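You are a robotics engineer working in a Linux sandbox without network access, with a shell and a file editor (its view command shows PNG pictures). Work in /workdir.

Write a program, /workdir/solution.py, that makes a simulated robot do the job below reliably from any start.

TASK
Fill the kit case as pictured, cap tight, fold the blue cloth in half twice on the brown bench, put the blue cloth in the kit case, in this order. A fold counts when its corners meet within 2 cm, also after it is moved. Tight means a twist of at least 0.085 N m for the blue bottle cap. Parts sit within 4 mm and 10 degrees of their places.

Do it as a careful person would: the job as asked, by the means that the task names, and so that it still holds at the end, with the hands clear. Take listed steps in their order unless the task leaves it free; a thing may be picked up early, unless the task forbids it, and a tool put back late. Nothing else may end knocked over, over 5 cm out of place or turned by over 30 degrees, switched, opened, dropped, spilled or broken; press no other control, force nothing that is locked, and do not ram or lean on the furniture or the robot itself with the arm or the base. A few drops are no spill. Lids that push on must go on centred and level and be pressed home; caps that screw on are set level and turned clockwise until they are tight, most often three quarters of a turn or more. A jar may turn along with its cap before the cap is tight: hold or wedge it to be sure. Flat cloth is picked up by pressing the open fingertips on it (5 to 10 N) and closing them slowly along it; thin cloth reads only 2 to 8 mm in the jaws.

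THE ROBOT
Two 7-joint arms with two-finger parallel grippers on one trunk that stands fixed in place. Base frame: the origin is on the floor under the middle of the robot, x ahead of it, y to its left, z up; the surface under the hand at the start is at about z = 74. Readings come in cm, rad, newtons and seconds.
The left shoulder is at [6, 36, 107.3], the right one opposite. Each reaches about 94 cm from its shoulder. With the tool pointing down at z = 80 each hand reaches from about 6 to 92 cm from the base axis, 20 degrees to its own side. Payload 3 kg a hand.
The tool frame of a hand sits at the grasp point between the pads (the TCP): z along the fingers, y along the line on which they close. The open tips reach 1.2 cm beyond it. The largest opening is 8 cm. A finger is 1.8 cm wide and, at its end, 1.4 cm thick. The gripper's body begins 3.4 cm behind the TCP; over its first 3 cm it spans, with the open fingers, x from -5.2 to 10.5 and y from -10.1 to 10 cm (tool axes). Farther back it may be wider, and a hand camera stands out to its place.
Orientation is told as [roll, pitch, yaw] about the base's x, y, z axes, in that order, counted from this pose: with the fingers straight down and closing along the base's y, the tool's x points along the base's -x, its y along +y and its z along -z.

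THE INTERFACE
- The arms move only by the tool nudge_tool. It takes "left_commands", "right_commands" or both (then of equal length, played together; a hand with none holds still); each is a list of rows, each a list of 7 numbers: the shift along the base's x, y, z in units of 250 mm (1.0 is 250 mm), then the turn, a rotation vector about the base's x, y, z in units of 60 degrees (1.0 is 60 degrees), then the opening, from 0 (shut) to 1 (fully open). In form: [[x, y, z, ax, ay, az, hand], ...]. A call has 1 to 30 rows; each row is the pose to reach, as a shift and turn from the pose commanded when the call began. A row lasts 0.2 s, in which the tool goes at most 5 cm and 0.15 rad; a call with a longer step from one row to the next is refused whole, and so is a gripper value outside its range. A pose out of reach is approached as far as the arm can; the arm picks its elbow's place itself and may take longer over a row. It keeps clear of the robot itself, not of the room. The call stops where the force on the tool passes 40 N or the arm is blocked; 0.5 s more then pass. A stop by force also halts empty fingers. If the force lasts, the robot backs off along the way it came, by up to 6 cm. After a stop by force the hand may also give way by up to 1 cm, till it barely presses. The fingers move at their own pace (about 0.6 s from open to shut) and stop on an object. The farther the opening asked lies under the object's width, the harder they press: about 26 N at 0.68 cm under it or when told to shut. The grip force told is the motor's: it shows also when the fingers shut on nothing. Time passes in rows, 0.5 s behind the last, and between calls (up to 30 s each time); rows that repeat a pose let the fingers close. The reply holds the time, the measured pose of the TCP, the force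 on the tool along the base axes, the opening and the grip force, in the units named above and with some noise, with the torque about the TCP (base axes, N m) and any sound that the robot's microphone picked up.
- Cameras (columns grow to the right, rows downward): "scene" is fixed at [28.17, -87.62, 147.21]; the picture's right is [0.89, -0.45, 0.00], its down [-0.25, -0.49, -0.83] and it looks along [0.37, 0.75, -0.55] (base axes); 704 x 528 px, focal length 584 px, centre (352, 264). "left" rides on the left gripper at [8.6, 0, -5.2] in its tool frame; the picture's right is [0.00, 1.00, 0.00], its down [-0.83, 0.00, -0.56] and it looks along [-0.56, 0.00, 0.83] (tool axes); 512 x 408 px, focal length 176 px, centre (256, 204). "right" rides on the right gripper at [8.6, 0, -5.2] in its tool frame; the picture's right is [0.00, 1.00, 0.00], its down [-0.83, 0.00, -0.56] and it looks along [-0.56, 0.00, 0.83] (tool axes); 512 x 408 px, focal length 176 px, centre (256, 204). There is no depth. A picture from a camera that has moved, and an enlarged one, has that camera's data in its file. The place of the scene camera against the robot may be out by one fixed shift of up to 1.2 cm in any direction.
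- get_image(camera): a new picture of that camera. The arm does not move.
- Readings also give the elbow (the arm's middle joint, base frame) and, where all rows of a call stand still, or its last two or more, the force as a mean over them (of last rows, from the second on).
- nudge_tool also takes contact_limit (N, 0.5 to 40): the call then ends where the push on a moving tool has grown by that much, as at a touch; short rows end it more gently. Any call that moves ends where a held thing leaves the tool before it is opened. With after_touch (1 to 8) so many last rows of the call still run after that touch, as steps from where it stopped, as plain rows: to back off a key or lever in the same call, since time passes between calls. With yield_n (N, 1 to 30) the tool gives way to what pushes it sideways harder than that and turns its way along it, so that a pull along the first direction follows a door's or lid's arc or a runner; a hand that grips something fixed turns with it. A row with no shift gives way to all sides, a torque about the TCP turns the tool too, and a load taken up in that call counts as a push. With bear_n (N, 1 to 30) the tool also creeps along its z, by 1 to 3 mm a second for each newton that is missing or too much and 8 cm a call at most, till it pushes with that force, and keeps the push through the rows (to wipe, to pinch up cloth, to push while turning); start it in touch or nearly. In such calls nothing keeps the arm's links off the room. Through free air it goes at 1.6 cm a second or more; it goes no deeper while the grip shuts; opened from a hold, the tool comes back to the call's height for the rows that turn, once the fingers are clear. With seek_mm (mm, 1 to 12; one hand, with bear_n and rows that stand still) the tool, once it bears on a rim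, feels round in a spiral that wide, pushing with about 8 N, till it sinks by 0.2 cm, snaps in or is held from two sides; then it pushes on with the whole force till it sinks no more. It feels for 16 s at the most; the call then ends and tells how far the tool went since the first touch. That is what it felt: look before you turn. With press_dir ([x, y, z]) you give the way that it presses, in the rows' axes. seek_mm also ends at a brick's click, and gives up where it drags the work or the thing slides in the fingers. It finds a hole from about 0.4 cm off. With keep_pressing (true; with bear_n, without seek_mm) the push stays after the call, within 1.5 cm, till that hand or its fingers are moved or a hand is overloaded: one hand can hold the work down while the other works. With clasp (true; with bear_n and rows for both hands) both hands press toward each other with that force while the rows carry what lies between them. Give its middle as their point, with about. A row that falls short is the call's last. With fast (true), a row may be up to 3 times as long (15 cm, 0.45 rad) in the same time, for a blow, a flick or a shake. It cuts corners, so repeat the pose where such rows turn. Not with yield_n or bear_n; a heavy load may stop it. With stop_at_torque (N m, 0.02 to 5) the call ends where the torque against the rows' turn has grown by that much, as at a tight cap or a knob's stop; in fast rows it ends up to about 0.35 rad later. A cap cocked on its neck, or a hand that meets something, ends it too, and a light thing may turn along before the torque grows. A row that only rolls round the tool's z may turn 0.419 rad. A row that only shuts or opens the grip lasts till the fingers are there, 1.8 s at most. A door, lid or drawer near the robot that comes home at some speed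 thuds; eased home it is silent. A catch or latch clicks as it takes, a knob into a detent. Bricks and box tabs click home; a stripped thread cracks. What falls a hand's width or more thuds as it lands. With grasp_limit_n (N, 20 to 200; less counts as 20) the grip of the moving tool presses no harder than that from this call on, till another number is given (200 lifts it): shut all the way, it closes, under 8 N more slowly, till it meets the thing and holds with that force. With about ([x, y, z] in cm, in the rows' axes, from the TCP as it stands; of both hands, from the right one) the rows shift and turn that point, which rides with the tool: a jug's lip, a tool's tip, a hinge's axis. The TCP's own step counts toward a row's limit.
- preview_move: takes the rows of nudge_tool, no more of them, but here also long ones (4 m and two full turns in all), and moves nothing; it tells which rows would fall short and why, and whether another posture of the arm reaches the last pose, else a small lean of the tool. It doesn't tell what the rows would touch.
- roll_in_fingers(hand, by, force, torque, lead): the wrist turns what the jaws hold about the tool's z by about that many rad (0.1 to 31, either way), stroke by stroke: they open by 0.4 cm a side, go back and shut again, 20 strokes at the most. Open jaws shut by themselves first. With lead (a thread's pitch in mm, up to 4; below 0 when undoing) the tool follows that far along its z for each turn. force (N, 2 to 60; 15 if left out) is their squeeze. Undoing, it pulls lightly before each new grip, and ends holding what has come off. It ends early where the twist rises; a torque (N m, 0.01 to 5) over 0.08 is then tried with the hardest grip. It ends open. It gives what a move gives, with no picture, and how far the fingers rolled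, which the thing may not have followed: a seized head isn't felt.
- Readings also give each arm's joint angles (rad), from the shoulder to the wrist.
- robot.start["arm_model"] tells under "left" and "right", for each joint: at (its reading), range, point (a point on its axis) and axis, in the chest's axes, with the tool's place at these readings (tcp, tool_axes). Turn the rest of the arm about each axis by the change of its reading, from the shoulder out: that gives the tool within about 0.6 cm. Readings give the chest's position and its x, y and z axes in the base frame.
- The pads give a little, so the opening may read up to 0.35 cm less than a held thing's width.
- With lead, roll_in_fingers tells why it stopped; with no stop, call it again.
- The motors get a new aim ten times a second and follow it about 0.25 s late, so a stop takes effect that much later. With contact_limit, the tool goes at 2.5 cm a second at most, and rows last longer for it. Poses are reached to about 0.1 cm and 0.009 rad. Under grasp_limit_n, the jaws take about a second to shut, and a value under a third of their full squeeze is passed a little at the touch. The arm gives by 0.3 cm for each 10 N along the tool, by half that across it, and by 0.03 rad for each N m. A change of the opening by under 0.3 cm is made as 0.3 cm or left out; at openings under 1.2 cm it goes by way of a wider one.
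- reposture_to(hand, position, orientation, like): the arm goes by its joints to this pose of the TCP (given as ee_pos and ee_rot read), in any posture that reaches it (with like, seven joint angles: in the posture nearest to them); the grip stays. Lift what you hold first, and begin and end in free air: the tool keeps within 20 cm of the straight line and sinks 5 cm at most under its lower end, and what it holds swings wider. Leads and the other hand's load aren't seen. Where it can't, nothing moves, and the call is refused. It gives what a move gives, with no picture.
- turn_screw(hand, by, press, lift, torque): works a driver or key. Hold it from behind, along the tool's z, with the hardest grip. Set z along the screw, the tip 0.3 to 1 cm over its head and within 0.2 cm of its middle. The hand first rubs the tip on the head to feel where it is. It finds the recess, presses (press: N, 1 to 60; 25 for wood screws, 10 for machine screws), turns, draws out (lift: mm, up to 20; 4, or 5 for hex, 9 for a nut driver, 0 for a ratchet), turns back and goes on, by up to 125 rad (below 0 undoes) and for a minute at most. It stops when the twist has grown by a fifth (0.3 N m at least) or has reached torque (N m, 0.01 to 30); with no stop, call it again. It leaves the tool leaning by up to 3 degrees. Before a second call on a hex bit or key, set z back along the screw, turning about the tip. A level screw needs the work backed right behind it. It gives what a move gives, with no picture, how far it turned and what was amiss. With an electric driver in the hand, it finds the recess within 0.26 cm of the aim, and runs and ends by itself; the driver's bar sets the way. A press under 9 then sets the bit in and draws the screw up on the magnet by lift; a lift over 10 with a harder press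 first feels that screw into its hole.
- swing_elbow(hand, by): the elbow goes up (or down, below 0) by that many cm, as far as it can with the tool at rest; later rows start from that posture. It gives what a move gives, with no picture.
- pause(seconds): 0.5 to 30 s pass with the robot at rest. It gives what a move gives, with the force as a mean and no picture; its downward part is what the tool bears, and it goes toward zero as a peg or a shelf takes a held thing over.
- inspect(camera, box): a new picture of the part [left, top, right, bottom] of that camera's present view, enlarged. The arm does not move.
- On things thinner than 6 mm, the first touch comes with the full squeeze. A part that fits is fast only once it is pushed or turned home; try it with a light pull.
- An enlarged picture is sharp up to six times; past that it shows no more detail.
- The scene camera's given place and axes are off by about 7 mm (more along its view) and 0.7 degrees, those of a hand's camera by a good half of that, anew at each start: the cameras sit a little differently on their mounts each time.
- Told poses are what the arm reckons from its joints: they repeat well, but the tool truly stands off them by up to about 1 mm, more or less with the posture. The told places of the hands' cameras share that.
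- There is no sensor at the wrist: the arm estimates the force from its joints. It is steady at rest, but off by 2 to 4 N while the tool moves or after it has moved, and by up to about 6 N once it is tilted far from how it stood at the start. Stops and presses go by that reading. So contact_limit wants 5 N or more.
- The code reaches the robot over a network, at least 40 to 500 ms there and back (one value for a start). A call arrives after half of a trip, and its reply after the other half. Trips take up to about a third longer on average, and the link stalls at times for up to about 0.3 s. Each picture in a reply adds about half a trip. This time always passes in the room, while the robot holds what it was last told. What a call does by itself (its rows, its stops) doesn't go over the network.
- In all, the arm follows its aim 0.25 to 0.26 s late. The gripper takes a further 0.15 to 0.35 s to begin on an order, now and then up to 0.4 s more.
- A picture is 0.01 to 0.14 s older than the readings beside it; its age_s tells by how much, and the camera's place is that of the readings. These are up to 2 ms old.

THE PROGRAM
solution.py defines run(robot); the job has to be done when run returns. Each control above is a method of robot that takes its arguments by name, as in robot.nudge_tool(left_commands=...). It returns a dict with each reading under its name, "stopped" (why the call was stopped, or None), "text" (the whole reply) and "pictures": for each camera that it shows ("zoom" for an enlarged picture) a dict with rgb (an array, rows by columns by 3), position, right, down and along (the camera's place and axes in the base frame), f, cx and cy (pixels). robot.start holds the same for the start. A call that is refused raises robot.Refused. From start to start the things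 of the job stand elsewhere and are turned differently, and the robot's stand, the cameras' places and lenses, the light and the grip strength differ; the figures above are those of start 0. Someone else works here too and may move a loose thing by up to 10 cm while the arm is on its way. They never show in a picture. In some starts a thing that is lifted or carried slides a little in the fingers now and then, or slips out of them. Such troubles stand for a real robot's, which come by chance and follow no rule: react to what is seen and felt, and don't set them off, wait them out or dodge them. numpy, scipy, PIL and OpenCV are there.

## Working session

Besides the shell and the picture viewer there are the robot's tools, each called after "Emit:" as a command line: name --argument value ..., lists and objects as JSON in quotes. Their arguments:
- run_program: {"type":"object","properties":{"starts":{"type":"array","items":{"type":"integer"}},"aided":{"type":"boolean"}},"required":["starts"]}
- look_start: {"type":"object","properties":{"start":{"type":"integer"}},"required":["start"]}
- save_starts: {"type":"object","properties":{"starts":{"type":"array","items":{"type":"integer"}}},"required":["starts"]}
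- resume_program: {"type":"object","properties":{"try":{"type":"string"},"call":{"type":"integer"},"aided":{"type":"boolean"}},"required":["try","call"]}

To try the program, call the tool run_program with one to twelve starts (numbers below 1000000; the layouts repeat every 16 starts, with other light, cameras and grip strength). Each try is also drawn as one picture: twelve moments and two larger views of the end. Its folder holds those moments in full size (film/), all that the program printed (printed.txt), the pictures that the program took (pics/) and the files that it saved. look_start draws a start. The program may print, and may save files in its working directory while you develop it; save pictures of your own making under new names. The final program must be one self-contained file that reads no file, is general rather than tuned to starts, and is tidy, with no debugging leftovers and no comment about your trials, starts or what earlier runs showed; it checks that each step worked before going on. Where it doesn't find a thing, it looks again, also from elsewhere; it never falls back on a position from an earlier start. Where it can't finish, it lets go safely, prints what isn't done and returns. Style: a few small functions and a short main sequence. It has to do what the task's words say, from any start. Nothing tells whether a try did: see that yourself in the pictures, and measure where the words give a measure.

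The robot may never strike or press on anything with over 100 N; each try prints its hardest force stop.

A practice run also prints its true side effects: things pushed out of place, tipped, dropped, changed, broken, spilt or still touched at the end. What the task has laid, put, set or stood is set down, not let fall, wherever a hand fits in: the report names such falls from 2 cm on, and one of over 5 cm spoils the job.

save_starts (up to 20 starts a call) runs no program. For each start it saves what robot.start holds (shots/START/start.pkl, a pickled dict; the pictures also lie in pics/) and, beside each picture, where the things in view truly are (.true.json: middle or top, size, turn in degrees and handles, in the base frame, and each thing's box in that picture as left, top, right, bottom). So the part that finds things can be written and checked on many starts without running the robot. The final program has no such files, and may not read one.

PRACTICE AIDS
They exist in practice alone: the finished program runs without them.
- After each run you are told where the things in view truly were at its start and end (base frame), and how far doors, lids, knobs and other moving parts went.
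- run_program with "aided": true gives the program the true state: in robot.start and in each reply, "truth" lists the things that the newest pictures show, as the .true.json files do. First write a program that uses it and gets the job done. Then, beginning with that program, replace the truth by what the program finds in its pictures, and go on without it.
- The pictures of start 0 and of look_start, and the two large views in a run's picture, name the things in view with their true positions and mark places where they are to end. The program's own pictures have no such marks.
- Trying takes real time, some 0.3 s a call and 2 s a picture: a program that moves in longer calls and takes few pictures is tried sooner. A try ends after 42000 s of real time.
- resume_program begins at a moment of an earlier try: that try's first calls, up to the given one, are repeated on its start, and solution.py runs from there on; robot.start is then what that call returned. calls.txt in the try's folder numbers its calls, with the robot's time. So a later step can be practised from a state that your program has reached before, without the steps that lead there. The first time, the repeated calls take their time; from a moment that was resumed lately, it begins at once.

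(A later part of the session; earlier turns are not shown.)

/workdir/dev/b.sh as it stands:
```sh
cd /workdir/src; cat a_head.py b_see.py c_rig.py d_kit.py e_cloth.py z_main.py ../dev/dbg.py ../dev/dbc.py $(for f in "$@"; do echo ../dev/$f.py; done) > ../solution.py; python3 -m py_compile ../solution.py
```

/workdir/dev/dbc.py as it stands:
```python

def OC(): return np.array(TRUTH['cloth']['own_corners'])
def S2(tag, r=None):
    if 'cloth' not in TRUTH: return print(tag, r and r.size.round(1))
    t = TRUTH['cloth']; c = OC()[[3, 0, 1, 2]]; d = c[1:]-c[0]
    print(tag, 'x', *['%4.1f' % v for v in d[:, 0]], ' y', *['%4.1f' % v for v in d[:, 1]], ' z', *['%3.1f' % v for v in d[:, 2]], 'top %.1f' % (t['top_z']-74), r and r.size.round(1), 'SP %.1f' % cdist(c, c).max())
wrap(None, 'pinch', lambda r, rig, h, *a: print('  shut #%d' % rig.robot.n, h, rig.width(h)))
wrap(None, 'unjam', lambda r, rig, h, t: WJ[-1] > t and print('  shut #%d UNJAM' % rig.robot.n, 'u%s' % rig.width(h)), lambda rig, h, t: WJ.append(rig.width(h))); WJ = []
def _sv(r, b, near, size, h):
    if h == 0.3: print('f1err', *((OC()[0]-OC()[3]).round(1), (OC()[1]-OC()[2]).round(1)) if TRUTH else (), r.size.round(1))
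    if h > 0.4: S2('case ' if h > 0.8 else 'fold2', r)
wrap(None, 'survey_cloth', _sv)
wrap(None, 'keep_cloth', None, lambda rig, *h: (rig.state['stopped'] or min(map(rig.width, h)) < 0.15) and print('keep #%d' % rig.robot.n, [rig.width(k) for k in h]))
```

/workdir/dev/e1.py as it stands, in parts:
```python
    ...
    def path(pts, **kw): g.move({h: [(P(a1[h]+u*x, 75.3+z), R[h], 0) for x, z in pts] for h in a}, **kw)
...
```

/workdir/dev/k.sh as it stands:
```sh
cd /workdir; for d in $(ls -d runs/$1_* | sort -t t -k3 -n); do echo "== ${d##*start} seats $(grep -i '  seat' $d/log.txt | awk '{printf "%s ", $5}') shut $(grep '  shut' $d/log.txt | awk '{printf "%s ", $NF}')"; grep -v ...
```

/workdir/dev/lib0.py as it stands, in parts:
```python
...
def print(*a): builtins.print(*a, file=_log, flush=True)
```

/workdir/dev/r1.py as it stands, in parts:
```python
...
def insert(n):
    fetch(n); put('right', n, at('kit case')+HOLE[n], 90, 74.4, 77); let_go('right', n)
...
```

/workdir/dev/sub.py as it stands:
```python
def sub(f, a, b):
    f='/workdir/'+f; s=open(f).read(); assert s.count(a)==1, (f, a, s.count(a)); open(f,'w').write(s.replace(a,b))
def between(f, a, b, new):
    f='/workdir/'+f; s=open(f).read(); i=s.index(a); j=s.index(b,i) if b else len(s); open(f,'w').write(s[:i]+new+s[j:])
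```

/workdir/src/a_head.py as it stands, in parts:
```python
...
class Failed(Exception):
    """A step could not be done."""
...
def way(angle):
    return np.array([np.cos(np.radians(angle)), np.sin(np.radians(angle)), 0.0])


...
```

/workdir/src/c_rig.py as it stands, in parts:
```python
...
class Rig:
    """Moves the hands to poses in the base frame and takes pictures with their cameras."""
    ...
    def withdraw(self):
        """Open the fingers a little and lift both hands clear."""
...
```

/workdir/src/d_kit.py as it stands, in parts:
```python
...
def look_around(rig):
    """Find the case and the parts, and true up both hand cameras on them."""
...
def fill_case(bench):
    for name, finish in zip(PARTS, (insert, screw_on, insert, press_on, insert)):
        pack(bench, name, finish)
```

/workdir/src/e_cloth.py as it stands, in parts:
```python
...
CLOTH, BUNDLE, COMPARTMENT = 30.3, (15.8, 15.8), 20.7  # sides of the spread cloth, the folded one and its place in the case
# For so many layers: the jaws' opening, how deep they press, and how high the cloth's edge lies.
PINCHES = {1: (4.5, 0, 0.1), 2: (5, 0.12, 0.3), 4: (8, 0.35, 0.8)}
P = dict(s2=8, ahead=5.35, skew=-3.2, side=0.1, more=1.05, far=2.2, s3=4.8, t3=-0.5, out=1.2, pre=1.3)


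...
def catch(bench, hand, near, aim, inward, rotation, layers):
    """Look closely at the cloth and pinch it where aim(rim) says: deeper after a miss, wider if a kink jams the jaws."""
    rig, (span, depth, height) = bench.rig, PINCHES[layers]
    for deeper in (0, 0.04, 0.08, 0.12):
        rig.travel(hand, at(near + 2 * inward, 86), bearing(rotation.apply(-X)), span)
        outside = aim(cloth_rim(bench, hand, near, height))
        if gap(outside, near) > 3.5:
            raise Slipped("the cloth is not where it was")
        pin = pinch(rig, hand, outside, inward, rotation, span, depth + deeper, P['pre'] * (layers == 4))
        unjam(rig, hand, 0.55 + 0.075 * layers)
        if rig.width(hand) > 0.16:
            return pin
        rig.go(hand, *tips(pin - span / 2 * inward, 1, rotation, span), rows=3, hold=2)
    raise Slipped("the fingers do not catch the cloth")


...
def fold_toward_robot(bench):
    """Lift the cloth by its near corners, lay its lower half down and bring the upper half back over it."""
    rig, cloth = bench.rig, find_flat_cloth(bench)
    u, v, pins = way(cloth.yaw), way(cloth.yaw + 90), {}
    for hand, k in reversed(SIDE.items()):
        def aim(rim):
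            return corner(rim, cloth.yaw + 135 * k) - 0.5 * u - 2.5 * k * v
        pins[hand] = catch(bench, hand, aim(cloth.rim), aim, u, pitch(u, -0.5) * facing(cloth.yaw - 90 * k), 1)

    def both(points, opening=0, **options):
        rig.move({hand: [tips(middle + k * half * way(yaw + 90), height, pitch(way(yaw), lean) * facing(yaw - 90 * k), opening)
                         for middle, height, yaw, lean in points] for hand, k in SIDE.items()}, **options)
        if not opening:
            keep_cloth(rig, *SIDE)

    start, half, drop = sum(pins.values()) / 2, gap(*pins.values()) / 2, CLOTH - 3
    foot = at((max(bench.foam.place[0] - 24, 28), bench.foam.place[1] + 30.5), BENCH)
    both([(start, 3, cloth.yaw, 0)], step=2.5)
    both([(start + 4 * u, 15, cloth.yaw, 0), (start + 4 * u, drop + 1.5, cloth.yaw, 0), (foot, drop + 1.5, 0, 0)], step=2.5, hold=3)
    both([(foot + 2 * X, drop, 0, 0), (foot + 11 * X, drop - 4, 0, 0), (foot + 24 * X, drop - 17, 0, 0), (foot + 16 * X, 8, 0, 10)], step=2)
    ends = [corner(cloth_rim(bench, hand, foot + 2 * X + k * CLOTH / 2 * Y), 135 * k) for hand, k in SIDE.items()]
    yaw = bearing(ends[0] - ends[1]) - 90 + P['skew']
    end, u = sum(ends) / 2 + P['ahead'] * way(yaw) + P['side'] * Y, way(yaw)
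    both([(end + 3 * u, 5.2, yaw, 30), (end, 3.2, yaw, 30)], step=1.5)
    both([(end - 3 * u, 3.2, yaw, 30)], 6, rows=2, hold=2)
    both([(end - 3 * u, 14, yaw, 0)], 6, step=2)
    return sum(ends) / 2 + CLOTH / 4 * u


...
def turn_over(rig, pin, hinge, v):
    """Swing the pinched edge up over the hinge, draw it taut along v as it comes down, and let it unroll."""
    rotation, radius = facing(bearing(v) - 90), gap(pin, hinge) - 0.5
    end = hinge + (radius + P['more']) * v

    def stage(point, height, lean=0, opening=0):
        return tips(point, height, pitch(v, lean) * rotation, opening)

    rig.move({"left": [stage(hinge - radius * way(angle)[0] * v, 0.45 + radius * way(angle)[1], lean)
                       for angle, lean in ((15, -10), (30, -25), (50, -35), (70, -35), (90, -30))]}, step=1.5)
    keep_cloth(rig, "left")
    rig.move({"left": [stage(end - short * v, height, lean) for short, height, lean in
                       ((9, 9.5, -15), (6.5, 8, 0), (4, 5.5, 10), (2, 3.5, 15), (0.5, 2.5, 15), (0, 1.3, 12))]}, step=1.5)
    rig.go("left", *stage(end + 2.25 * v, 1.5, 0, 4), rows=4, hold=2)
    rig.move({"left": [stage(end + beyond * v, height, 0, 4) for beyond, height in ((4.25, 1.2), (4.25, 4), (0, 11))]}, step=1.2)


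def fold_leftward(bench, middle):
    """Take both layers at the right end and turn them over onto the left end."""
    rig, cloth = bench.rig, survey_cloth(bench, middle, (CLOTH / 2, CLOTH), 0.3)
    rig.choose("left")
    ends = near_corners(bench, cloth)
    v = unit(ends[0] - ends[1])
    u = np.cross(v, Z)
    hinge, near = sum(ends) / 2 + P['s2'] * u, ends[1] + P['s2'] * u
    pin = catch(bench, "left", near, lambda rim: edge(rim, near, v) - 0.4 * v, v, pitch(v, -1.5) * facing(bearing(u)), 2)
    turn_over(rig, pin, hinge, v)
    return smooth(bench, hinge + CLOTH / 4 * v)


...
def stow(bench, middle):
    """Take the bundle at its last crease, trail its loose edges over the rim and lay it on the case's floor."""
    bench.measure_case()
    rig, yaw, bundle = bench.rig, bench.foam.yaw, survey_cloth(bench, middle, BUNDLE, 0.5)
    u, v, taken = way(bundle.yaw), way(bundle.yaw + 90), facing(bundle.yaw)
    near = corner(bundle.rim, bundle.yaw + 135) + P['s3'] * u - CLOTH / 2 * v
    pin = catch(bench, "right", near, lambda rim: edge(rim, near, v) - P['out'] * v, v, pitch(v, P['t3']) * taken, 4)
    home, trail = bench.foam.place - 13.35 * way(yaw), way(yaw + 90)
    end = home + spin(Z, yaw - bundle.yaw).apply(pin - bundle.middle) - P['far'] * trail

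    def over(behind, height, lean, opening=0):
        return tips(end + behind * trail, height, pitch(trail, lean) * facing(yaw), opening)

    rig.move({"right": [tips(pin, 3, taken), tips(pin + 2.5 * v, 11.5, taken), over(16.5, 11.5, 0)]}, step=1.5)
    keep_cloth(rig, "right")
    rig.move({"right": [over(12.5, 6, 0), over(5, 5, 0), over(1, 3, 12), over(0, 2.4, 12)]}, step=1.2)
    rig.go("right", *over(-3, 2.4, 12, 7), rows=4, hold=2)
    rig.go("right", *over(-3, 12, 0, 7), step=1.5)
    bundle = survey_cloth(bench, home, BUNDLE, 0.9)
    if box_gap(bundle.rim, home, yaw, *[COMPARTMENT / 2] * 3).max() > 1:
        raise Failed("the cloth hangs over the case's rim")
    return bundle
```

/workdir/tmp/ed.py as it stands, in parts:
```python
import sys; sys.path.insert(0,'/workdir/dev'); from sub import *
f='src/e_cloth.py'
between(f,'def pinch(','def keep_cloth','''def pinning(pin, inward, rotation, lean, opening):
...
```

```bash
cd /workdir && python3 - <<'E'
import sys; sys.path.insert(0,'dev')
from sub import *
f='src/e_cloth.py'
sub(f,"""# For so many layers: the jaws' opening, how deep they press, and how high the cloth's edge lies.
PINCHES = {1: (4.5, 0, 0.1), 2: (5, 0.12, 0.3), 4: (8, 0.35, 0.8)}
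P = dict(s2=8, ahead=5.35, skew=-3.2, side=0.1, more=1.05, far=2.2, s3=4.8, t3=-0.5, out=1.2, pre=1.3)
""","""# For so many layers: the jaws' opening, how deep they press, how far they first drag, and how high the edge lies.
PINCHES = {1: (4.5, 0, 0, 0.1), 2: (5, 0.12, 0, 0.3), 4: (8, 0.35, 1.3, 0.8)}
""")
sub(f,"rig, (span, depth, height) = bench.rig","rig, (span, depth, drag, height) = bench.rig")
sub(f,"P['pre'] * (layers == 4)","drag")
sub(f," + P['skew']"," - 3.2")
sub(f,"P['ahead'] * way(yaw) + P['side'] * Y","5.35 * way(yaw) + 0.1 * Y")
sub(f,"sum(ends) / 2 + P['s2'] * u, ends[1] + P['s2'] * u","sum(ends) / 2 + 8 * u, ends[1] + 8 * u")
sub(f,"P['more']","1.05")
sub(f,"P['s3']","4.8")
sub(f,"P['out']","1.2")
sub(f,"P['t3']","-0.5")
sub(f,"P['far']","2.2")
sub(f,"""        raise Failed("the cloth hangs over the case's rim")
    return bundle
""","""        raise Failed("the cloth hangs over the case's rim")
""")
E
grep -n "P\[" src/*.py; sh dev/k.sh 100; ls runs/100_start278 runs/100_start283/pics | head -20; ls runs | grep -E "start(228|209|258|262)"
```

```text
== 272 seats 1 12 1 1 5  shut 0.22 0.22 0.32 0.72 
  SEAT cap True 12 [83.01 83.03 82.13] [ 0.05 -0.02] 1.19
  #292 heard: snap
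  SEAT brush True 5 [83.3  83.36 80.96] [ 0.05 -0.02] 1.00
f1err [16.3 31.2]
fold2 [16.5 15.7]
fold2 [16.4 15.7]
case  [16.1 15. ]
The job is done.
== 273 seats 1 1 1 1 2  shut 0.23 0.23 0.43 0.45 
STOP #66 stopped in row 5 (right hand): the held thing left the tool; the commanded pose is now the measured one
Trying again: the bottle is not in the fingers.
  NOT PACKED bottle
STOP #176 stopped in row 13 (right hand): the held thing left the tool; the commanded pose is now the measured one
Trying again: the pot is not in the fingers.
  NOT PACKED pot
  #256 heard: snap
  HOLD #279 brush [ 0.05 -0.    0.88] -0.3333333333333335
f1err [16.  30.9]
fold2 [16.  16.1]
fold2 [16.  16.2]
case  [15.7 14.5]
The job is done.
== 274 seats 1 3 1 29 1  shut 0.24 0.24 1.09 1.16 0.37 
  HOLD #245 lid [ 0.2  0.  -0. ] -5.0
  SEAT lid True 29 [80.27 80.38 79.76] [0.05 0.09] 0.91
  #374 heard: snap
f1err [15.9 31.5]
fold2 [15.9 16.7]
fold2 [16.  16.7]
case  [15.6 15.9]
The job is done.
== 275 seats 1 8 1 1 1  shut 0.22 0.22 0.28 0.43 
Trying again: the cap is not in the fingers.
  NOT PACKED cap
  HOLD #97 cap [ 0.14 -0.    0.  ] -4.0
  SEAT cap True 8 [83.02 83.03 82.1 ] [0.02 0.  ] 1.18
  #292 heard: snap
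f1err [16.3 31.1]
fold2 [16.7 16. ]
fold2 [16.7 15.9]
case  [15.8 15. ]
The job is done.
== 276 seats 1 1 1 1 1  shut 0.23 0.0 0.21 0.35 0.44 
  #208 heard: snap
f1err [16. 31.]
fold2 [16.1 16.2]
fold2 [16.2 16.2]
case  [15.7 14.7]
The job is done.
== 277 seats 1 1 1 1 1  shut 0.22 0.23 0.34 0.43 
Trying again: the hand cannot get at the pot.
  NOT PACKED pot
  #201 heard: snap
f1err [16.  30.9]
fold2 [15.7 16.6]
fold2 [15.8 16.5]
case  [15.6 14.9]
The job is done.
== 278 seats 1 8 3 1 1  shut 
  SEAT cap True 8 [83.02 83.03 82.14] [0.02 0.  ] 1.16
  #231 heard: snap
  NOT PACKED brush
Stopped, as the brush is not in sight. Not done: filling the case, the first fold, the second fold, putting the cloth in the case.
== 279 seats 1 5 1 1 1  shut 0.23 0.18 0.76 0.41 
  SEAT cap True 5 [82.96 82.95 82.09] [-0.03 -0.13] 1.18
  #196 heard: snap
f1err [16.1 31.1]
fold2 [16.4 15.8]
fold2 [16.5 15.8]
case  [16.6 14.6]
The job is done.
== 280 seats 1 3 1 1 1  shut 0.2 0.2 0.3 0.46 
  #189 heard: snap
f1err [15.3 31.2]
fold2 [15.6 15.9]
fold2 [15.5 15.9]
case  [15.3 14.7]
The job is done.
== 281 seats 1 7 1 1 1  shut 0.21 0.21 0.33 0.36 
  SEAT cap True 7 [83.01 83.01 82.11] [ 0.06 -0.03] 1.17
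  #228 heard: snap
f1err [16.  31.2]
fold2 [16.4 16.3]
fold2 [16.4 16.2]
case  [16.5 15.3]
The job is done.
== 282 seats 1 3 1 1 8  shut 0.23 0.0 0.23 1.05 0.27 0.35 
  #210 heard: snap
  SEAT brush True 8 [83.26 83.19 80.86] [-0.02  0.03] 0.99
f1err [15.5 31.2]
fold2 [15.6 15.6]
fold2 [15.6 15.6]
case  [15.4 15.6]
The job is done.
== 283 seats 1 1 1 2 1  shut 0.22 0.22 0.38 0.35 
  #199 heard: snap
  HOLD #216 brush [-4.3  -0.25 -2.49] 47.0
locate #224 right brush [33.1  15.62] -18 LYING -19
locate #230 left brush [33.08 15.67] -18 LYING -19
f1err [15.7 31.1]
fold2 [15.4 15.9]
fold2 [15.5 15.9]
case  [15.7 14.9]
The job is done.
runs/100_start278:
calls.txt
film.png
log.txt
printed.txt
solution.py
034_start209
035_start209
062_start209
064_start209
064_start228
071_start209
071_start228
071_start258
071_start262ls: cannot access 'runs/100_start283/pics': No such file or directory
```

```bash
cd /workdir && python3 - <<'E'
import numpy as np
FEELERS = sorted(((0.07 * i, 0.09 * j) for i in range(-6, 7) for j in (0, 1, -1) if not j or abs(i) < 3),
                 key=lambda feeler: np.hypot(feeler[0], 2.5 * feeler[1]))
for i,f in enumerate(FEELERS[:7]+FEELERS): print(i+1, np.round(f,2), end='; ')
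E
cat > dev/kit.py <<'E'

def run(robot):
    rig = Rig(robot)
    try:
        bench = look_around(rig); print('mount', rig.mount['right'].round(3).tolist(), 'grey', rig.grey['right'].round(2).tolist())
        fill_case(bench); print('KIT DONE')
    except (Failed, robot.Refused) as e: print('FAILED', e)
    rig.withdraw()
E
grep -h -i "  seat" runs/0[67]*/log.txt runs/100_*/log.txt | awk '{print $3, $5}' | sort | uniq -c | sort -k2,2 -k3,3n | awk '{printf "%s:%s x%s, ", $2,$3,$1}'; sh dev/b.sh kit
```

```text
1 [0. 0.]; 2 [-0.07  0.  ]; 3 [0.07 0.  ]; 4 [-0.14  0.  ]; 5 [0.14 0.  ]; 6 [-0.21  0.  ]; 7 [0.21 0.  ]; 8 [0. 0.]; 9 [-0.07  0.  ]; 10 [0.07 0.  ]; 11 [-0.14  0.  ]; 12 [0.14 0.  ]; 13 [-0.21  0.  ]; 14 [0.21 0.  ]; 15 [0.   0.09]; 16 [ 0.   -0.09]; 17 [-0.07  0.09]; 18 [-0.07 -0.09]; 19 [0.07 0.09]; 20 [ 0.07 -0.09]; 21 [-0.14  0.09]; 22 [-0.14 -0.09]; 23 [0.14 0.09]; 24 [ 0.14 -0.09]; 25 [-0.28  0.  ]; 26 [0.28 0.  ]; 27 [-0.35  0.  ]; 28 [0.35 0.  ]; 29 [-0.42  0.  ]; 30 [0.42 0.  ]; bottle:0 x7, bottle:1 x42, bottle:23 x1, brush:1 x28, brush:2 x5, brush:3 x3, brush:5 x1, brush:8 x1, cap:0 x1, cap:1 x19, cap:2 x2, cap:3 x9, cap:5 x2, cap:7 x1, cap:8 x3, cap:12 x1, cap:20 x1, cap:23 x4, lid:1 x29, lid:2 x5, lid:3 x1, lid:8 x1, lid:23 x1, lid:29 x1, pot:1 x30, pot:2 x1, pot:3 x4, pot:5 x2, pot:7 x1, 
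```

Emit:
run_program --starts '[278,283,274,272,282,258,209,228]' --aided true

```text
start 278: the program ran to its end; ended at 407 s after 231 calls; force stops 0; side effects: none; picture: runs/150_start278/film.png
truly, at the start (base frame, cm): silver dip bottle middle [42.4, 17.3, 77.6], turned 95.0 degrees; red polish pot middle [47.6, 25.9, 76.1], turned 19.0 degrees; round brush middle [65.8, 28.7, 79.2], turned 113.0 degrees; blue bottle cap middle [33.7, 19.5, 74.8], turned 112.0 degrees; white pot lid middle [74.8, 17.6, 74.5], turned -156.0 degrees; blue cloth middle [42.4, -1.1, 74.0], its own corners [[26.3, 14.2, 74.1], [27.1, -16.1, 74.1], [57.5, -15.8, 74.1], [56.7, 14.4, 74.1]], 100% lying open; brown bench top [59.0, -2.0, 74.0], turned -90.0 degrees; kit case top [41.0, -32.0, 74.4], turned -90.0 degrees; care kit leaflet middle [77.3, -9.7, 87.3], turned -85.0 degrees; brush block middle [65.8, 28.7, 75.2], turned -67.0 degrees; kit case middle [44.0, -32.0, 75.5], turned -90.0 degrees
truly, at the end (base frame, cm): silver dip bottle middle [54.6, -25.5, 78.0], turned 60.0 degrees; red polish pot middle [54.5, -32.6, 76.5], turned 33.0 degrees; round brush middle [54.5, -39.0, 79.1], turned 104.0 degrees; blue bottle cap middle [54.6, -25.5, 81.1], turned -103.0 degrees; white pot lid middle [54.5, -32.6, 78.5], turned -96.0 degrees; blue cloth middle [42.4, -1.1, 74.0], its own corners [[26.3, 14.2, 74.1], [27.1, -16.1, 74.1], [57.5, -15.8, 74.1], [56.7, 14.4, 74.1]], 100% lying open; brown bench top [59.0, -2.0, 74.0], turned -90.0 degrees; kit case top [41.1, -32.0, 74.4], turned -90.0 degrees; kit case middle [44.1, -32.0, 75.5], turned -90.0 degrees; care kit leaflet middle [78.3, -11.2, 87.3], turned -87.0 degrees; brush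 block middle [65.8, 28.7, 75.2], turned -67.0 degrees

start 283: the program ran to its end; ended at 484 s after 266 calls; force stops 0; side effects: none; picture: runs/150_start283/film.png
truly, at the start (base frame, cm): silver dip bottle middle [41.9, 29.3, 77.6], turned -95.0 degrees; red polish pot middle [34.4, 24.6, 76.1], turned -80.0 degrees; round brush middle [64.6, 17.8, 79.2], turned 72.0 degrees; blue bottle cap middle [47.8, 33.0, 74.8], turned 84.0 degrees; white pot lid middle [54.4, 28.5, 74.5], turned -67.0 degrees; blue cloth middle [46.6, -3.7, 74.0], its own corners [[29.9, 10.9, 74.1], [32.0, -19.3, 74.1], [62.3, -17.7, 74.1], [60.2, 12.5, 74.1]], 100% lying open; brown bench top [59.0, -2.0, 74.0], turned -90.0 degrees; kit case top [41.0, -32.0, 74.4], turned -90.0 degrees; care kit leaflet middle [78.3, -10.9, 87.3], turned -97.0 degrees; kit case middle [44.0, -32.0, 75.5], turned -90.0 degrees; brush block middle [64.6, 17.8, 75.2], turned -108.0 degrees
truly, at the end (base frame, cm): silver dip bottle middle [54.8, -25.5, 78.0], turned 161.0 degrees; red polish pot middle [54.6, -32.6, 76.5], turned -73.0 degrees; round brush middle [54.6, -39.1, 79.1], turned 69.0 degrees; blue bottle cap middle [54.8, -25.5, 81.0], turned -122.0 degrees; white pot lid middle [54.6, -32.6, 78.5], turned -81.0 degrees; blue cloth middle [46.5, -3.8, 74.0], its own corners [[29.8, 10.5, 74.1], [32.0, -19.3, 74.1], [62.3, -17.7, 74.1], [60.0, 12.5, 74.1]], 100% lying open; brown bench top [59.0, -2.0, 74.0], turned -90.0 degrees; kit case top [41.2, -32.0, 74.4], turned -90.0 degrees; kit case middle [44.2, -32.0, 75.5], turned -90.0 degrees; care kit leaflet middle [78.3, -10.9, 87.3], turned -97.0 degrees

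start 274: the program ran to its end; ended at 409 s after 235 calls; force stops 0; side effects: none; picture: runs/150_start274/film.png
truly, at the start (base frame, cm): silver dip bottle middle [42.5, 35.9, 77.6], turned 15.0 degrees; red polish pot middle [39.1, 20.5, 76.1], turned -105.0 degrees; round brush middle [58.3, 29.7, 79.2], turned 72.0 degrees; blue bottle cap middle [45.2, 17.8, 74.8], turned 147.0 degrees; white pot lid middle [51.2, 25.2, 74.5], turned -174.0 degrees; blue cloth middle [47.2, -3.1, 74.0], its own corners [[30.1, 11.1, 74.1], [33.0, -19.0, 74.1], [63.3, -16.7, 74.1], [60.4, 13.4, 74.1]], 100% lying open; brown bench top [59.0, -2.0, 74.0], turned -90.0 degrees; kit case top [41.0, -32.0, 74.4], turned -90.0 degrees; brush block middle [58.3, 29.7, 75.2], turned -108.0 degrees; care kit leaflet middle [77.1, 8.0, 87.3], turned -101.0 degrees; kit case middle [44.0, -32.0, 75.5], turned -90.0 degrees
truly, at the end (base frame, cm): silver dip bottle middle [54.7, -25.4, 78.0], turned -29.0 degrees; red polish pot middle [54.7, -32.7, 76.5], turned -105.0 degrees; round brush middle [54.5, -39.1, 79.1], turned 65.0 degrees; blue bottle cap middle [54.7, -25.4, 81.0], turned -132.0 degrees; white pot lid middle [54.7, -32.7, 78.5], turned -143.0 degrees; blue cloth middle [47.2, -3.1, 74.0], its own corners [[30.1, 11.1, 74.1], [33.0, -19.0, 74.1], [63.3, -16.7, 74.1], [60.4, 13.4, 74.1]], 100% lying open; brown bench top [59.0, -2.0, 74.0], turned -90.0 degrees; kit case top [41.2, -32.0, 74.4], turned -90.0 degrees; kit case middle [44.2, -32.0, 75.5], turned -90.0 degrees; brush block middle [58.3, 29.7, 75.2], turned -108.0 degrees; care kit leaflet middle [77.1, 8.0, 87.3], turned -101.0 degrees

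start 272: the program ran to its end; ended at 517 s after 292 calls; force stops 0; side effects: none; picture: runs/150_start272/film.png
truly, at the start (base frame, cm): silver dip bottle middle [71.6, 45.4, 77.6], turned 162.0 degrees; red polish pot middle [42.6, 40.7, 76.1], turned 57.0 degrees; round brush middle [70.7, 36.9, 79.2], turned 89.0 degrees; blue bottle cap middle [42.3, 31.1, 74.8], turned 29.0 degrees; white pot lid middle [52.5, 33.1, 74.5], turned 79.0 degrees; blue cloth middle [51.8, 6.5, 74.0], its own corners [[35.5, 21.6, 74.1], [36.8, -8.7, 74.1], [67.1, -8.0, 74.1], [65.9, 22.3, 74.1]], 100% lying open; brown bench top [64.0, 8.0, 74.0], turned -90.0 degrees; kit case top [46.0, -22.0, 74.4], turned -90.0 degrees; kit case middle [49.0, -22.0, 75.5], turned -90.0 degrees; care kit leaflet middle [84.4, -3.9, 87.3], turned -85.0 degrees; brush block middle [70.7, 36.9, 75.2], turned -91.0 degrees
truly, at the end (base frame, cm): silver dip bottle middle [59.7, -15.5, 78.0], turned 128.0 degrees; red polish pot middle [59.6, -22.5, 76.5], turned 40.0 degrees; round brush middle [59.6, -29.1, 79.1], turned 80.0 degrees; blue bottle cap middle [59.7, -15.5, 81.0], turned 127.0 degrees; white pot lid middle [59.6, -22.5, 78.5], turned 75.0 degrees; blue cloth middle [51.8, 6.5, 74.0], its own corners [[35.5, 21.6, 74.1], [36.8, -8.7, 74.1], [67.1, -8.0, 74.1], [65.9, 22.3, 74.1]], 100% lying open; brown bench top [64.0, 8.0, 74.0], turned -90.0 degrees; kit case top [46.2, -22.1, 74.4], turned -90.0 degrees; kit case middle [49.2, -22.1, 75.5], turned -90.0 degrees; care kit leaflet middle [84.4, -3.9, 87.3], turned -85.0 degrees; brush block middle [70.7, 36.9, 75.2], turned -91.0 degrees

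start 282: the program ran to its end; ended at 514 s after 280 calls; force stops 0; side effects: none; picture: runs/150_start282/film.png
truly, at the start (base frame, cm): silver dip bottle middle [39.0, 36.8, 77.6], turned -144.0 degrees; red polish pot middle [48.9, 32.5, 76.1], turned -74.0 degrees; round brush middle [51.5, 39.3, 79.2], turned 96.0 degrees; blue bottle cap middle [42.9, 53.5, 74.8], turned 52.0 degrees; white pot lid middle [35.7, 28.7, 74.5], turned -115.0 degrees; blue cloth middle [53.0, 6.7, 74.0], its own corners [[36.9, 22.0, 74.1], [37.7, -8.2, 74.1], [68.1, -8.0, 74.1], [67.3, 22.2, 74.1]], 100% lying open; brown bench top [64.0, 8.0, 74.0], turned -90.0 degrees; kit case top [46.0, -22.0, 74.4], turned -90.0 degrees; brush block middle [51.5, 39.3, 75.2], turned -84.0 degrees; kit case middle [49.0, -22.0, 75.5], turned -90.0 degrees; care kit leaflet middle [82.1, 19.6, 87.3], turned -103.0 degrees
truly, at the end (base frame, cm): silver dip bottle middle [59.8, -15.4, 78.0], turned 167.0 degrees; red polish pot middle [59.6, -22.6, 76.5], turned -100.0 degrees; round brush middle [59.6, -29.0, 79.1], turned 86.0 degrees; blue bottle cap middle [59.8, -15.4, 81.0], turned -174.0 degrees; white pot lid middle [59.6, -22.6, 78.5], turned -109.0 degrees; blue cloth middle [53.0, 6.7, 74.0], its own corners [[36.9, 22.0, 74.1], [37.7, -8.2, 74.1], [68.1, -8.0, 74.1], [67.3, 22.2, 74.1]], 100% lying open; brown bench top [64.0, 8.0, 74.0], turned -90.0 degrees; kit case top [46.2, -22.0, 74.4], turned -90.0 degrees; kit case middle [49.2, -22.0, 75.5], turned -90.0 degrees; brush block middle [51.5, 39.3, 75.2], turned -84.0 degrees

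start 258: the program ran to its end; ended at 456 s after 263 calls; force stops 0; side effects: none; picture: runs/150_start258/film.png
truly, at the start (base frame, cm): silver dip bottle middle [42.5, 35.9, 77.6], turned 15.0 degrees; red polish pot middle [39.1, 20.5, 76.1], turned -105.0 degrees; round brush middle [58.3, 29.7, 79.2], turned 72.0 degrees; blue bottle cap middle [45.2, 17.8, 74.8], turned 147.0 degrees; white pot lid middle [51.2, 25.2, 74.5], turned -174.0 degrees; blue cloth middle [47.2, -3.1, 74.0], its own corners [[30.1, 11.1, 74.1], [33.0, -19.0, 74.1], [63.3, -16.7, 74.1], [60.4, 13.4, 74.1]], 100% lying open; brown bench top [59.0, -2.0, 74.0], turned -90.0 degrees; kit case top [41.0, -32.0, 74.4], turned -90.0 degrees; brush block middle [58.3, 29.7, 75.2], turned -108.0 degrees; kit case middle [44.0, -32.0, 75.5], turned -90.0 degrees; care kit leaflet middle [77.0, 8.0, 87.3], turned -101.0 degrees
truly, at the end (base frame, cm): silver dip bottle middle [54.7, -25.5, 78.0], turned -29.0 degrees; red polish pot middle [54.6, -32.6, 76.5], turned -96.0 degrees; round brush middle [54.5, -39.2, 79.1], turned 54.0 degrees; blue bottle cap middle [54.7, -25.5, 81.0], turned -133.0 degrees; white pot lid middle [54.6, -32.6, 78.5], turned 162.0 degrees; blue cloth middle [47.2, -3.1, 74.0], its own corners [[30.1, 10.8, 74.1], [33.0, -19.0, 74.1], [63.3, -16.7, 74.1], [60.3, 13.4, 74.1]], 100% lying open; brown bench top [59.0, -2.0, 74.0], turned -90.0 degrees; kit case top [41.1, -32.1, 74.4], turned -90.0 degrees; kit case middle [44.1, -32.1, 75.5], turned -90.0 degrees; brush block middle [58.3, 29.7, 75.2], turned -108.0 degrees; care kit leaflet middle [77.0, 8.0, 87.3], turned -101.0 degrees

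start 209: the program ran to its end; ended at 635 s after 322 calls; force stops 0; side effects: none; picture: runs/150_start209/film.png
truly, at the start (base frame, cm): silver dip bottle middle [55.4, 30.1, 77.6], turned 78.0 degrees; red polish pot middle [65.5, 22.0, 76.1], turned 85.0 degrees; round brush middle [71.9, 18.4, 79.2], turned 70.0 degrees; blue bottle cap middle [52.2, 22.5, 74.8], turned 43.0 degrees; white pot lid middle [76.3, 31.2, 74.5], turned -166.0 degrees; blue cloth middle [60.6, -1.2, 74.0], its own corners [[44.3, 13.9, 74.1], [45.5, -16.3, 74.1], [75.9, -15.7, 74.1], [74.7, 14.5, 74.1]], 100% lying open; brown bench top [79.0, -2.0, 74.0], turned -90.0 degrees; kit case top [61.0, -32.0, 74.4], turned -90.0 degrees; kit case middle [64.0, -32.0, 75.5], turned -90.0 degrees; brush block middle [71.9, 18.4, 75.2], turned -110.0 degrees
truly, at the end (base frame, cm): silver dip bottle middle [74.8, -25.4, 78.0], turned 54.0 degrees; red polish pot middle [74.8, -32.5, 76.5], turned 91.0 degrees; round brush middle [74.7, -39.0, 79.1], turned -20.0 degrees; blue bottle cap middle [74.8, -25.4, 81.0], turned -127.0 degrees; white pot lid middle [74.8, -32.5, 78.5], turned -159.0 degrees; blue cloth middle [60.6, -1.2, 74.0], its own corners [[44.5, 13.9, 74.1], [45.5, -16.3, 74.1], [75.9, -15.7, 74.1], [74.6, 14.5, 74.1]], 100% lying open; brown bench top [79.0, -2.0, 74.0], turned -90.0 degrees; kit case top [61.3, -31.9, 74.4], turned -90.0 degrees; kit case middle [64.3, -31.9, 75.5], turned -90.0 degrees; care kit leaflet middle [99.2, -2.8, 87.3], turned -89.0 degrees

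start 228: the program ran to its end; ended at 585 s after 307 calls; force stops 0; side effects: none; picture: runs/150_start228/film.png
truly, at the start (base frame, cm): silver dip bottle middle [42.5, 38.1, 77.6], turned -62.0 degrees; red polish pot middle [51.6, 26.2, 76.1], turned -141.0 degrees; round brush middle [58.8, 34.0, 79.2], turned 97.0 degrees; blue bottle cap middle [57.8, 26.9, 74.8], turned -94.0 degrees; white pot lid middle [41.2, 30.7, 74.5], turned 141.0 degrees; blue cloth middle [49.1, 2.2, 74.0], its own corners [[33.4, 17.9, 74.1], [33.5, -12.4, 74.1], [63.8, -12.9, 74.1], [63.8, 17.4, 74.1]], 100% lying open; brown bench top [64.0, 3.0, 74.0], turned -90.0 degrees; kit case top [46.0, -27.0, 74.4], turned -90.0 degrees; brush block middle [58.8, 34.0, 75.2], turned -83.0 degrees; kit case middle [49.0, -27.0, 75.5], turned -90.0 degrees; care kit leaflet middle [85.5, 14.3, 87.3], turned -95.0 degrees
truly, at the end (base frame, cm): silver dip bottle middle [59.7, -20.5, 78.0], turned -116.0 degrees; red polish pot middle [59.7, -27.7, 76.5], turned -135.0 degrees; round brush middle [59.5, -34.2, 79.1], turned 114.0 degrees; blue bottle cap middle [59.7, -20.5, 81.0], turned 101.0 degrees; white pot lid middle [59.7, -27.7, 78.5], turned 148.0 degrees; blue cloth middle [49.1, 2.2, 74.0], its own corners [[33.4, 17.9, 74.1], [33.5, -12.4, 74.1], [63.8, -12.9, 74.1], [63.8, 17.4, 74.1]], 100% lying open; brown bench top [64.0, 3.0, 74.0], turned -90.0 degrees; kit case top [46.1, -27.0, 74.4], turned -90.0 degrees; kit case middle [49.1, -27.1, 75.5], turned -90.0 degrees; brush block middle [58.8, 34.0, 75.2], turned -83.0 degrees
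```

```bash
cd /workdir; sh dev/k.sh 150 | grep -v "heard: snap"; cat dev/pp.py; ls runs/150_start278/pics | tail -8; tail -5 runs/150_start278/calls.txt | cut -c1-150
```

```text
== 209 seats 1 2 1 1 1  shut 
mount [0.304, 0.347, -0.534, 0.125, -0.293, -0.095] grey [155.0, 144.0, 134.0]
Trying again: the pot is not in the fingers.
  NOT PACKED pot [65.5, 31.7, 76.1] tilt 0 yaw 84.0
  HOLD #247 brush [-6.94  0.1  -0.66] 50.0 true [0.01 0.08 0.01] 0
locate #255 right brush [-4.5  -0.05] 0 LYING 1
locate #261 left brush [-4.53 -0.13] 0 LYING -0
KIT DONE
== 228 seats 1 1 1 1 2  shut 
mount [-0.099, -0.161, -0.005, -0.107, -0.275, -0.086] grey [91.0, 91.0, 85.0]
  HOLD #213 brush [-6.23  0.09 -1.37] 50.666666666666664 true [ 0.06 -0.1  -0.08] 0
locate #221 right brush [-4.57  0.21] -3 LYING -3
locate #227 left brush [-4.47  0.53] -4 LYING -4
Trying again: the brush is not in the fingers.
  NOT PACKED brush [38.0, 26.1, 74.7] tilt 89 yaw 103.0
search #244 brush [-4.58 -0.49]
locate #250 right brush [-4.35 -0.69] 10 LYING 11
locate #257 right brush [-4.4  -0.83] 11 LYING 11
  #275 right hand out of reach, approached as far as the arm can: row 4 (row 4: the arm would meet the other arm; short by 0.4 cm and 0.0 ra
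  #277 right hand out of reach, approached as far as the arm can: row 1 (row 1: the arm would meet the other arm; short by 2.9 cm and 0.0 ra
KIT DONE
== 258 seats 1 2 3 1 2  shut 
mount [-0.292, 0.237, -0.656, -0.438, -0.116, -0.385] grey [117.0, 115.0, 107.0]
KIT DONE
== 272 seats 1 3 1 1 2  shut 
mount [0.396, 0.206, 0.599, -0.196, 0.3, -0.339] grey [131.0, 130.0, 121.0]
KIT DONE
== 274 seats 1 3 1 1 1  shut 
mount [-0.052, 0.018, -0.846, -0.153, 0.565, -0.013] grey [132.0, 137.0, 133.0]
KIT DONE
== 278 seats 1 1 1 1 1  shut 
mount [0.113, -0.322, -1.1, 0.149, 0.497, -0.1] grey [164.0, 157.0, 148.0]
  HOLD #218 brush [-0.    0.05  0.58] 0.0 true [-0.    0.03  0.57] 1
KIT DONE
== 282 seats 1 3 1 1 1  shut 
mount [-0.067, -0.233, -0.602, 0.098, -0.391, 0.077] grey [135.0, 131.0, 118.0]
KIT DONE
== 283 seats 1 1 1 1 1  shut 
mount [0.001, -0.042, -0.48, 0.427, -0.334, -0.163] grey [120.0, 121.0, 112.0]
  tight False [ 54.66 -25.53  81.55]
  tight False [ 54.75 -25.46  81.52]
KIT DONE
import sys,glob,cv2,numpy as np
W=int(sys.argv[1]); cols=1600//W; ims=[]
for a in sys.argv[2:]:
    r,k=a.split(':')
    d=glob.glob(f'/workdir/runs/{r.replace("_","_start")}')[0]
    for i in k.split(','):
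        if i[0]=='f': f=sorted(glob.glob(d+'/film/*.png')+glob.glob(d+'/film/*.jpg'))[int(i[1:])]
        else:
            calls=[l.split() for l in open(d+'/calls.txt')]; n=sum(1 for c in calls if int(c[0])<=int(i) and c[-1] in('inspect','get_image'))
            f=[f for f in sorted(glob.glob(d+'/pics/*.png'),key=lambda f:int(f.split('/')[-1].split('_')[0])) if '/000_' not in f][n-1]
        im=cv2.resize(cv2.imread(f),(W,W*4//5),interpolation=cv2.INTER_AREA); cv2.putText(im,r+':'+i,(3,14),0,.5,(0,255,255),1); ims.append(im)
cols=min(cols,len(ims))
while len(ims)%cols: ims.append(ims[0]*0)
cv2.imwrite('/workdir/tmp/a.png',np.vstack([np.hstack(ims[i:i+cols]) for i in range(0,len(ims),cols)]))
234_zoom.json
234_zoom.png
243_zoom.json
243_zoom.png
256_zoom.json
256_zoom.png
270_zoom.json
270_zoom.png
227 398.1 s reposture_to
228 401.5 s nudge_tool
229 403.9 s reposture_to
230 407.2 s nudge_tool
231 407.3 s inspect
```

```bash
cd /workdir && cat src/a_head.py src/b_see.py src/c_rig.py src/d_kit.py > tmp/k.py; diff <(sed -n '1,/--- the cloth/p' dev/fallback_100.py) tmp/k.py | head -50; python3 dev/pp.py 520 150_209:247 150_228:213 150_278:218,231 150_283:266 150_274:235
```

```text
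920,922d919
< 
< 
< # ---------------------------------------------------------------- the cloth
```

View /workdir/tmp/a.png

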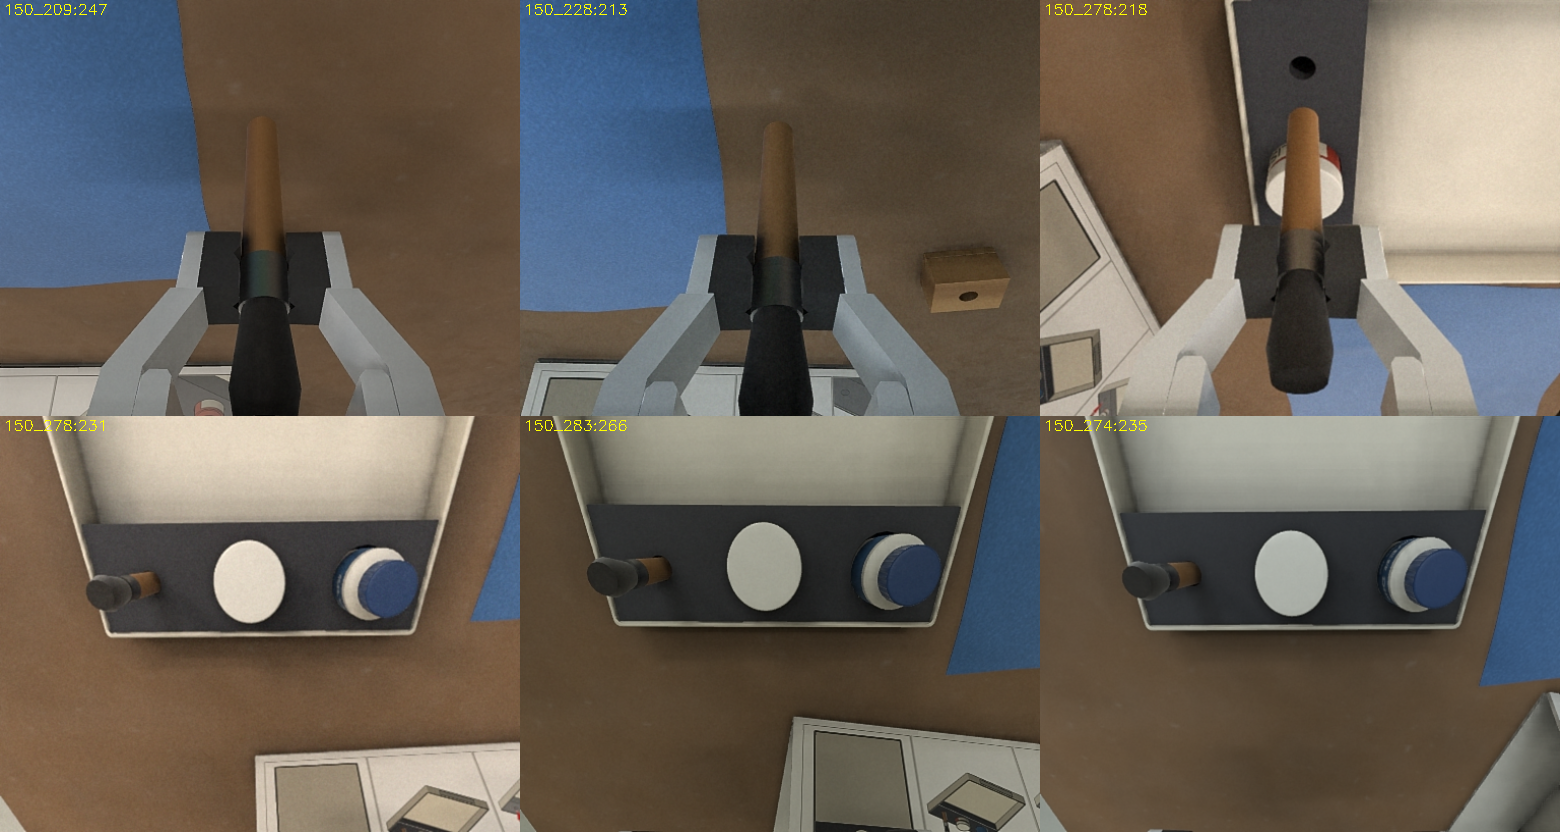

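```bash
cd /workdir && grep -h "HOLD" runs/0[5-7]*/log.txt runs/150*/log.txt | grep true | cut -d'#' -f2 | sed 's/  */ /g' | sort -k2,2 | cut -c1-110 | tail -50; sed -n 1,40p dev/off.py
```

```text
103 bottle [-0. 0. 0.] None true [ 0.09 -0.05 0.02] 2
151 bottle [-0. -0. 0.] None true [0.03 0.03 0.07] 0
157 bottle [-0. -0. 0.] None true [ 0.06 -0.02 0.15] 0
176 bottle [ 0. -0. 0.] None true [-0. -0.06 -0.1 ] 2
182 bottle [ 0. 0. -0.] None true [-0.01 0.02 -0.1 ] 2
203 bottle [-2.97 0.11 -0.01] 34.0 true [-1.88 0.02 2.32] 39
207 bottle [-1.88 0.07 -0.75] 26.666666666666668 true [-0.06 -1.41 2.87] 30
230 bottle [0. 0. 0.] None true [ 0.09 -0.01 -0.08] 5
236 bottle [-0. -0. -0.] None true [-0.01 -0.03 -0.14] 4
243 bottle [-0.42 0.09 -0.42] 6.0 true [ 0.1 -0.09 -0.17] 2
257 bottle [-0. -0. 0.] None true [ 0.04 -0.02 -0.01] 1
262 bottle [0. 0. 0.] None true [ 0.08 -0.02 -0.02] 1
64 bottle [-0.19 0.01 2.24] 1.6666666666666665 true [-0.44 -0.11 2.7 ] 1
76 bottle [ 0. -0. 0.] None true [ 0.04 -0.03 -0.03] 0
82 bottle [ 0. -0. 0.] None true [0.09 0. 0.01] 0
211 brush [-0.13 0.14 0.32] 1.0 true [-0.02 0.01 0.01] 1
213 brush [-6.23 0.09 -1.37] 50.666666666666664 true [ 0.06 -0.1 -0.08] 0
218 brush [-0. 0.05 0.58] 0.0 true [-0. 0.03 0.57] 1
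222 brush [-4.46 0.08 -2.85] 51.0 true [0.11 0.12 0.89] 1
237 brush [-0.2 0.13 0.32] 1.6666666666666665 true [0.08 0.04 0.03] 0
242 brush [-0.36 0.08 0.45] 3.0 true [-0.1 0.01 0.2 ] 1
247 brush [-6.94 0.1 -0.66] 50.0 true [0.01 0.08 0.01] 0
248 brush [-4.42 0.12 -2.21] 45.666666666666664 true [0.09 0.02 0.69] 0
252 brush [ 0.2 -0.02 0.31] -1.6666666666666667 true [0.22 0.05 0.28] 1
319 brush [ 0.12 -0.03 0.32] -1.0 true [0.09 0.01 0.28] 0
387 brush [-4.85 -0.03 -2.15] 48.333333333333336 true [ 0.09 -0.1 -0.02] 0
108 cap [-0.15 -0.05 0. ] -4.333333333333334 true [-0.17 -0.03 0. ] 1
109 cap [-0.02 -0.1 -0. ] -4.0 true [-0.03 0.06 -0.01] 1
450 cap [-0.91 -0.01 0.34] 27.0 true [-0. 0.07 -0.01] 179
73 cap [0.08 0. 0. ] -5.333333333333334 true [ 0.04 0.06 -0.05] 0
99 cap [ 0.04 0.02 -0. ] -4.0 true [-0.1 0.06 0.01] 0
282 lid [0. 0.02 0.48] 0.0 true [-0.09 0.04 0.51] 1
import glob,json,sys,os
_src=''.join(open('/workdir/src/'+f).read() for f in ('a_head.py','b_see.py','c_rig.py','d_kit.py','e_cloth.py'))
exec(_src)
np.set_printoptions(precision=2,suppress=True,linewidth=200)
def load(f):
    p=json.load(open(f[:-4]+'.json')); p['rgb']=cv2.imread(f)[...,::-1]; p['file']=f; return p
def pics(d):
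    d='/workdir/runs/'+d.replace('_','_start')
    calls=[l.split() for l in open(d+'/calls.txt')]; ns=[int(c[0]) for c in calls if c[-1] in('inspect','get_image')]
    fs=[f for f in sorted(glob.glob(d+'/pics/*.png'),key=lambda f:int(f.split('/')[-1].split('_')[0])) if '/000_' not in f]
    grey={h:neutral(cv2.imread(d+f'/pics/000_{h}.png')[...,::-1]) for h in SIDE}
    return dict(zip(ns,fs)),grey
def mount_of(fs,grey):
    seen=[spot(View(load(f),grey['right'],np.zeros(6)),'foam') for f in list(fs.values())[1:6]]
    return solve_mount('foam',[s for s in seen if s])[0]
def sheet(ims,cols,W=400):
    ims=[cv2.resize(i,(W,W*4//5),interpolation=cv2.INTER_AREA) for i in ims]
    while len(ims)%cols: ims.append(ims[0]*0)
    cv2.imwrite('/workdir/tmp/a.png',np.vstack([np.hstack(ims[i:i+cols]) for i in range(0,len(ims),cols)]))
```

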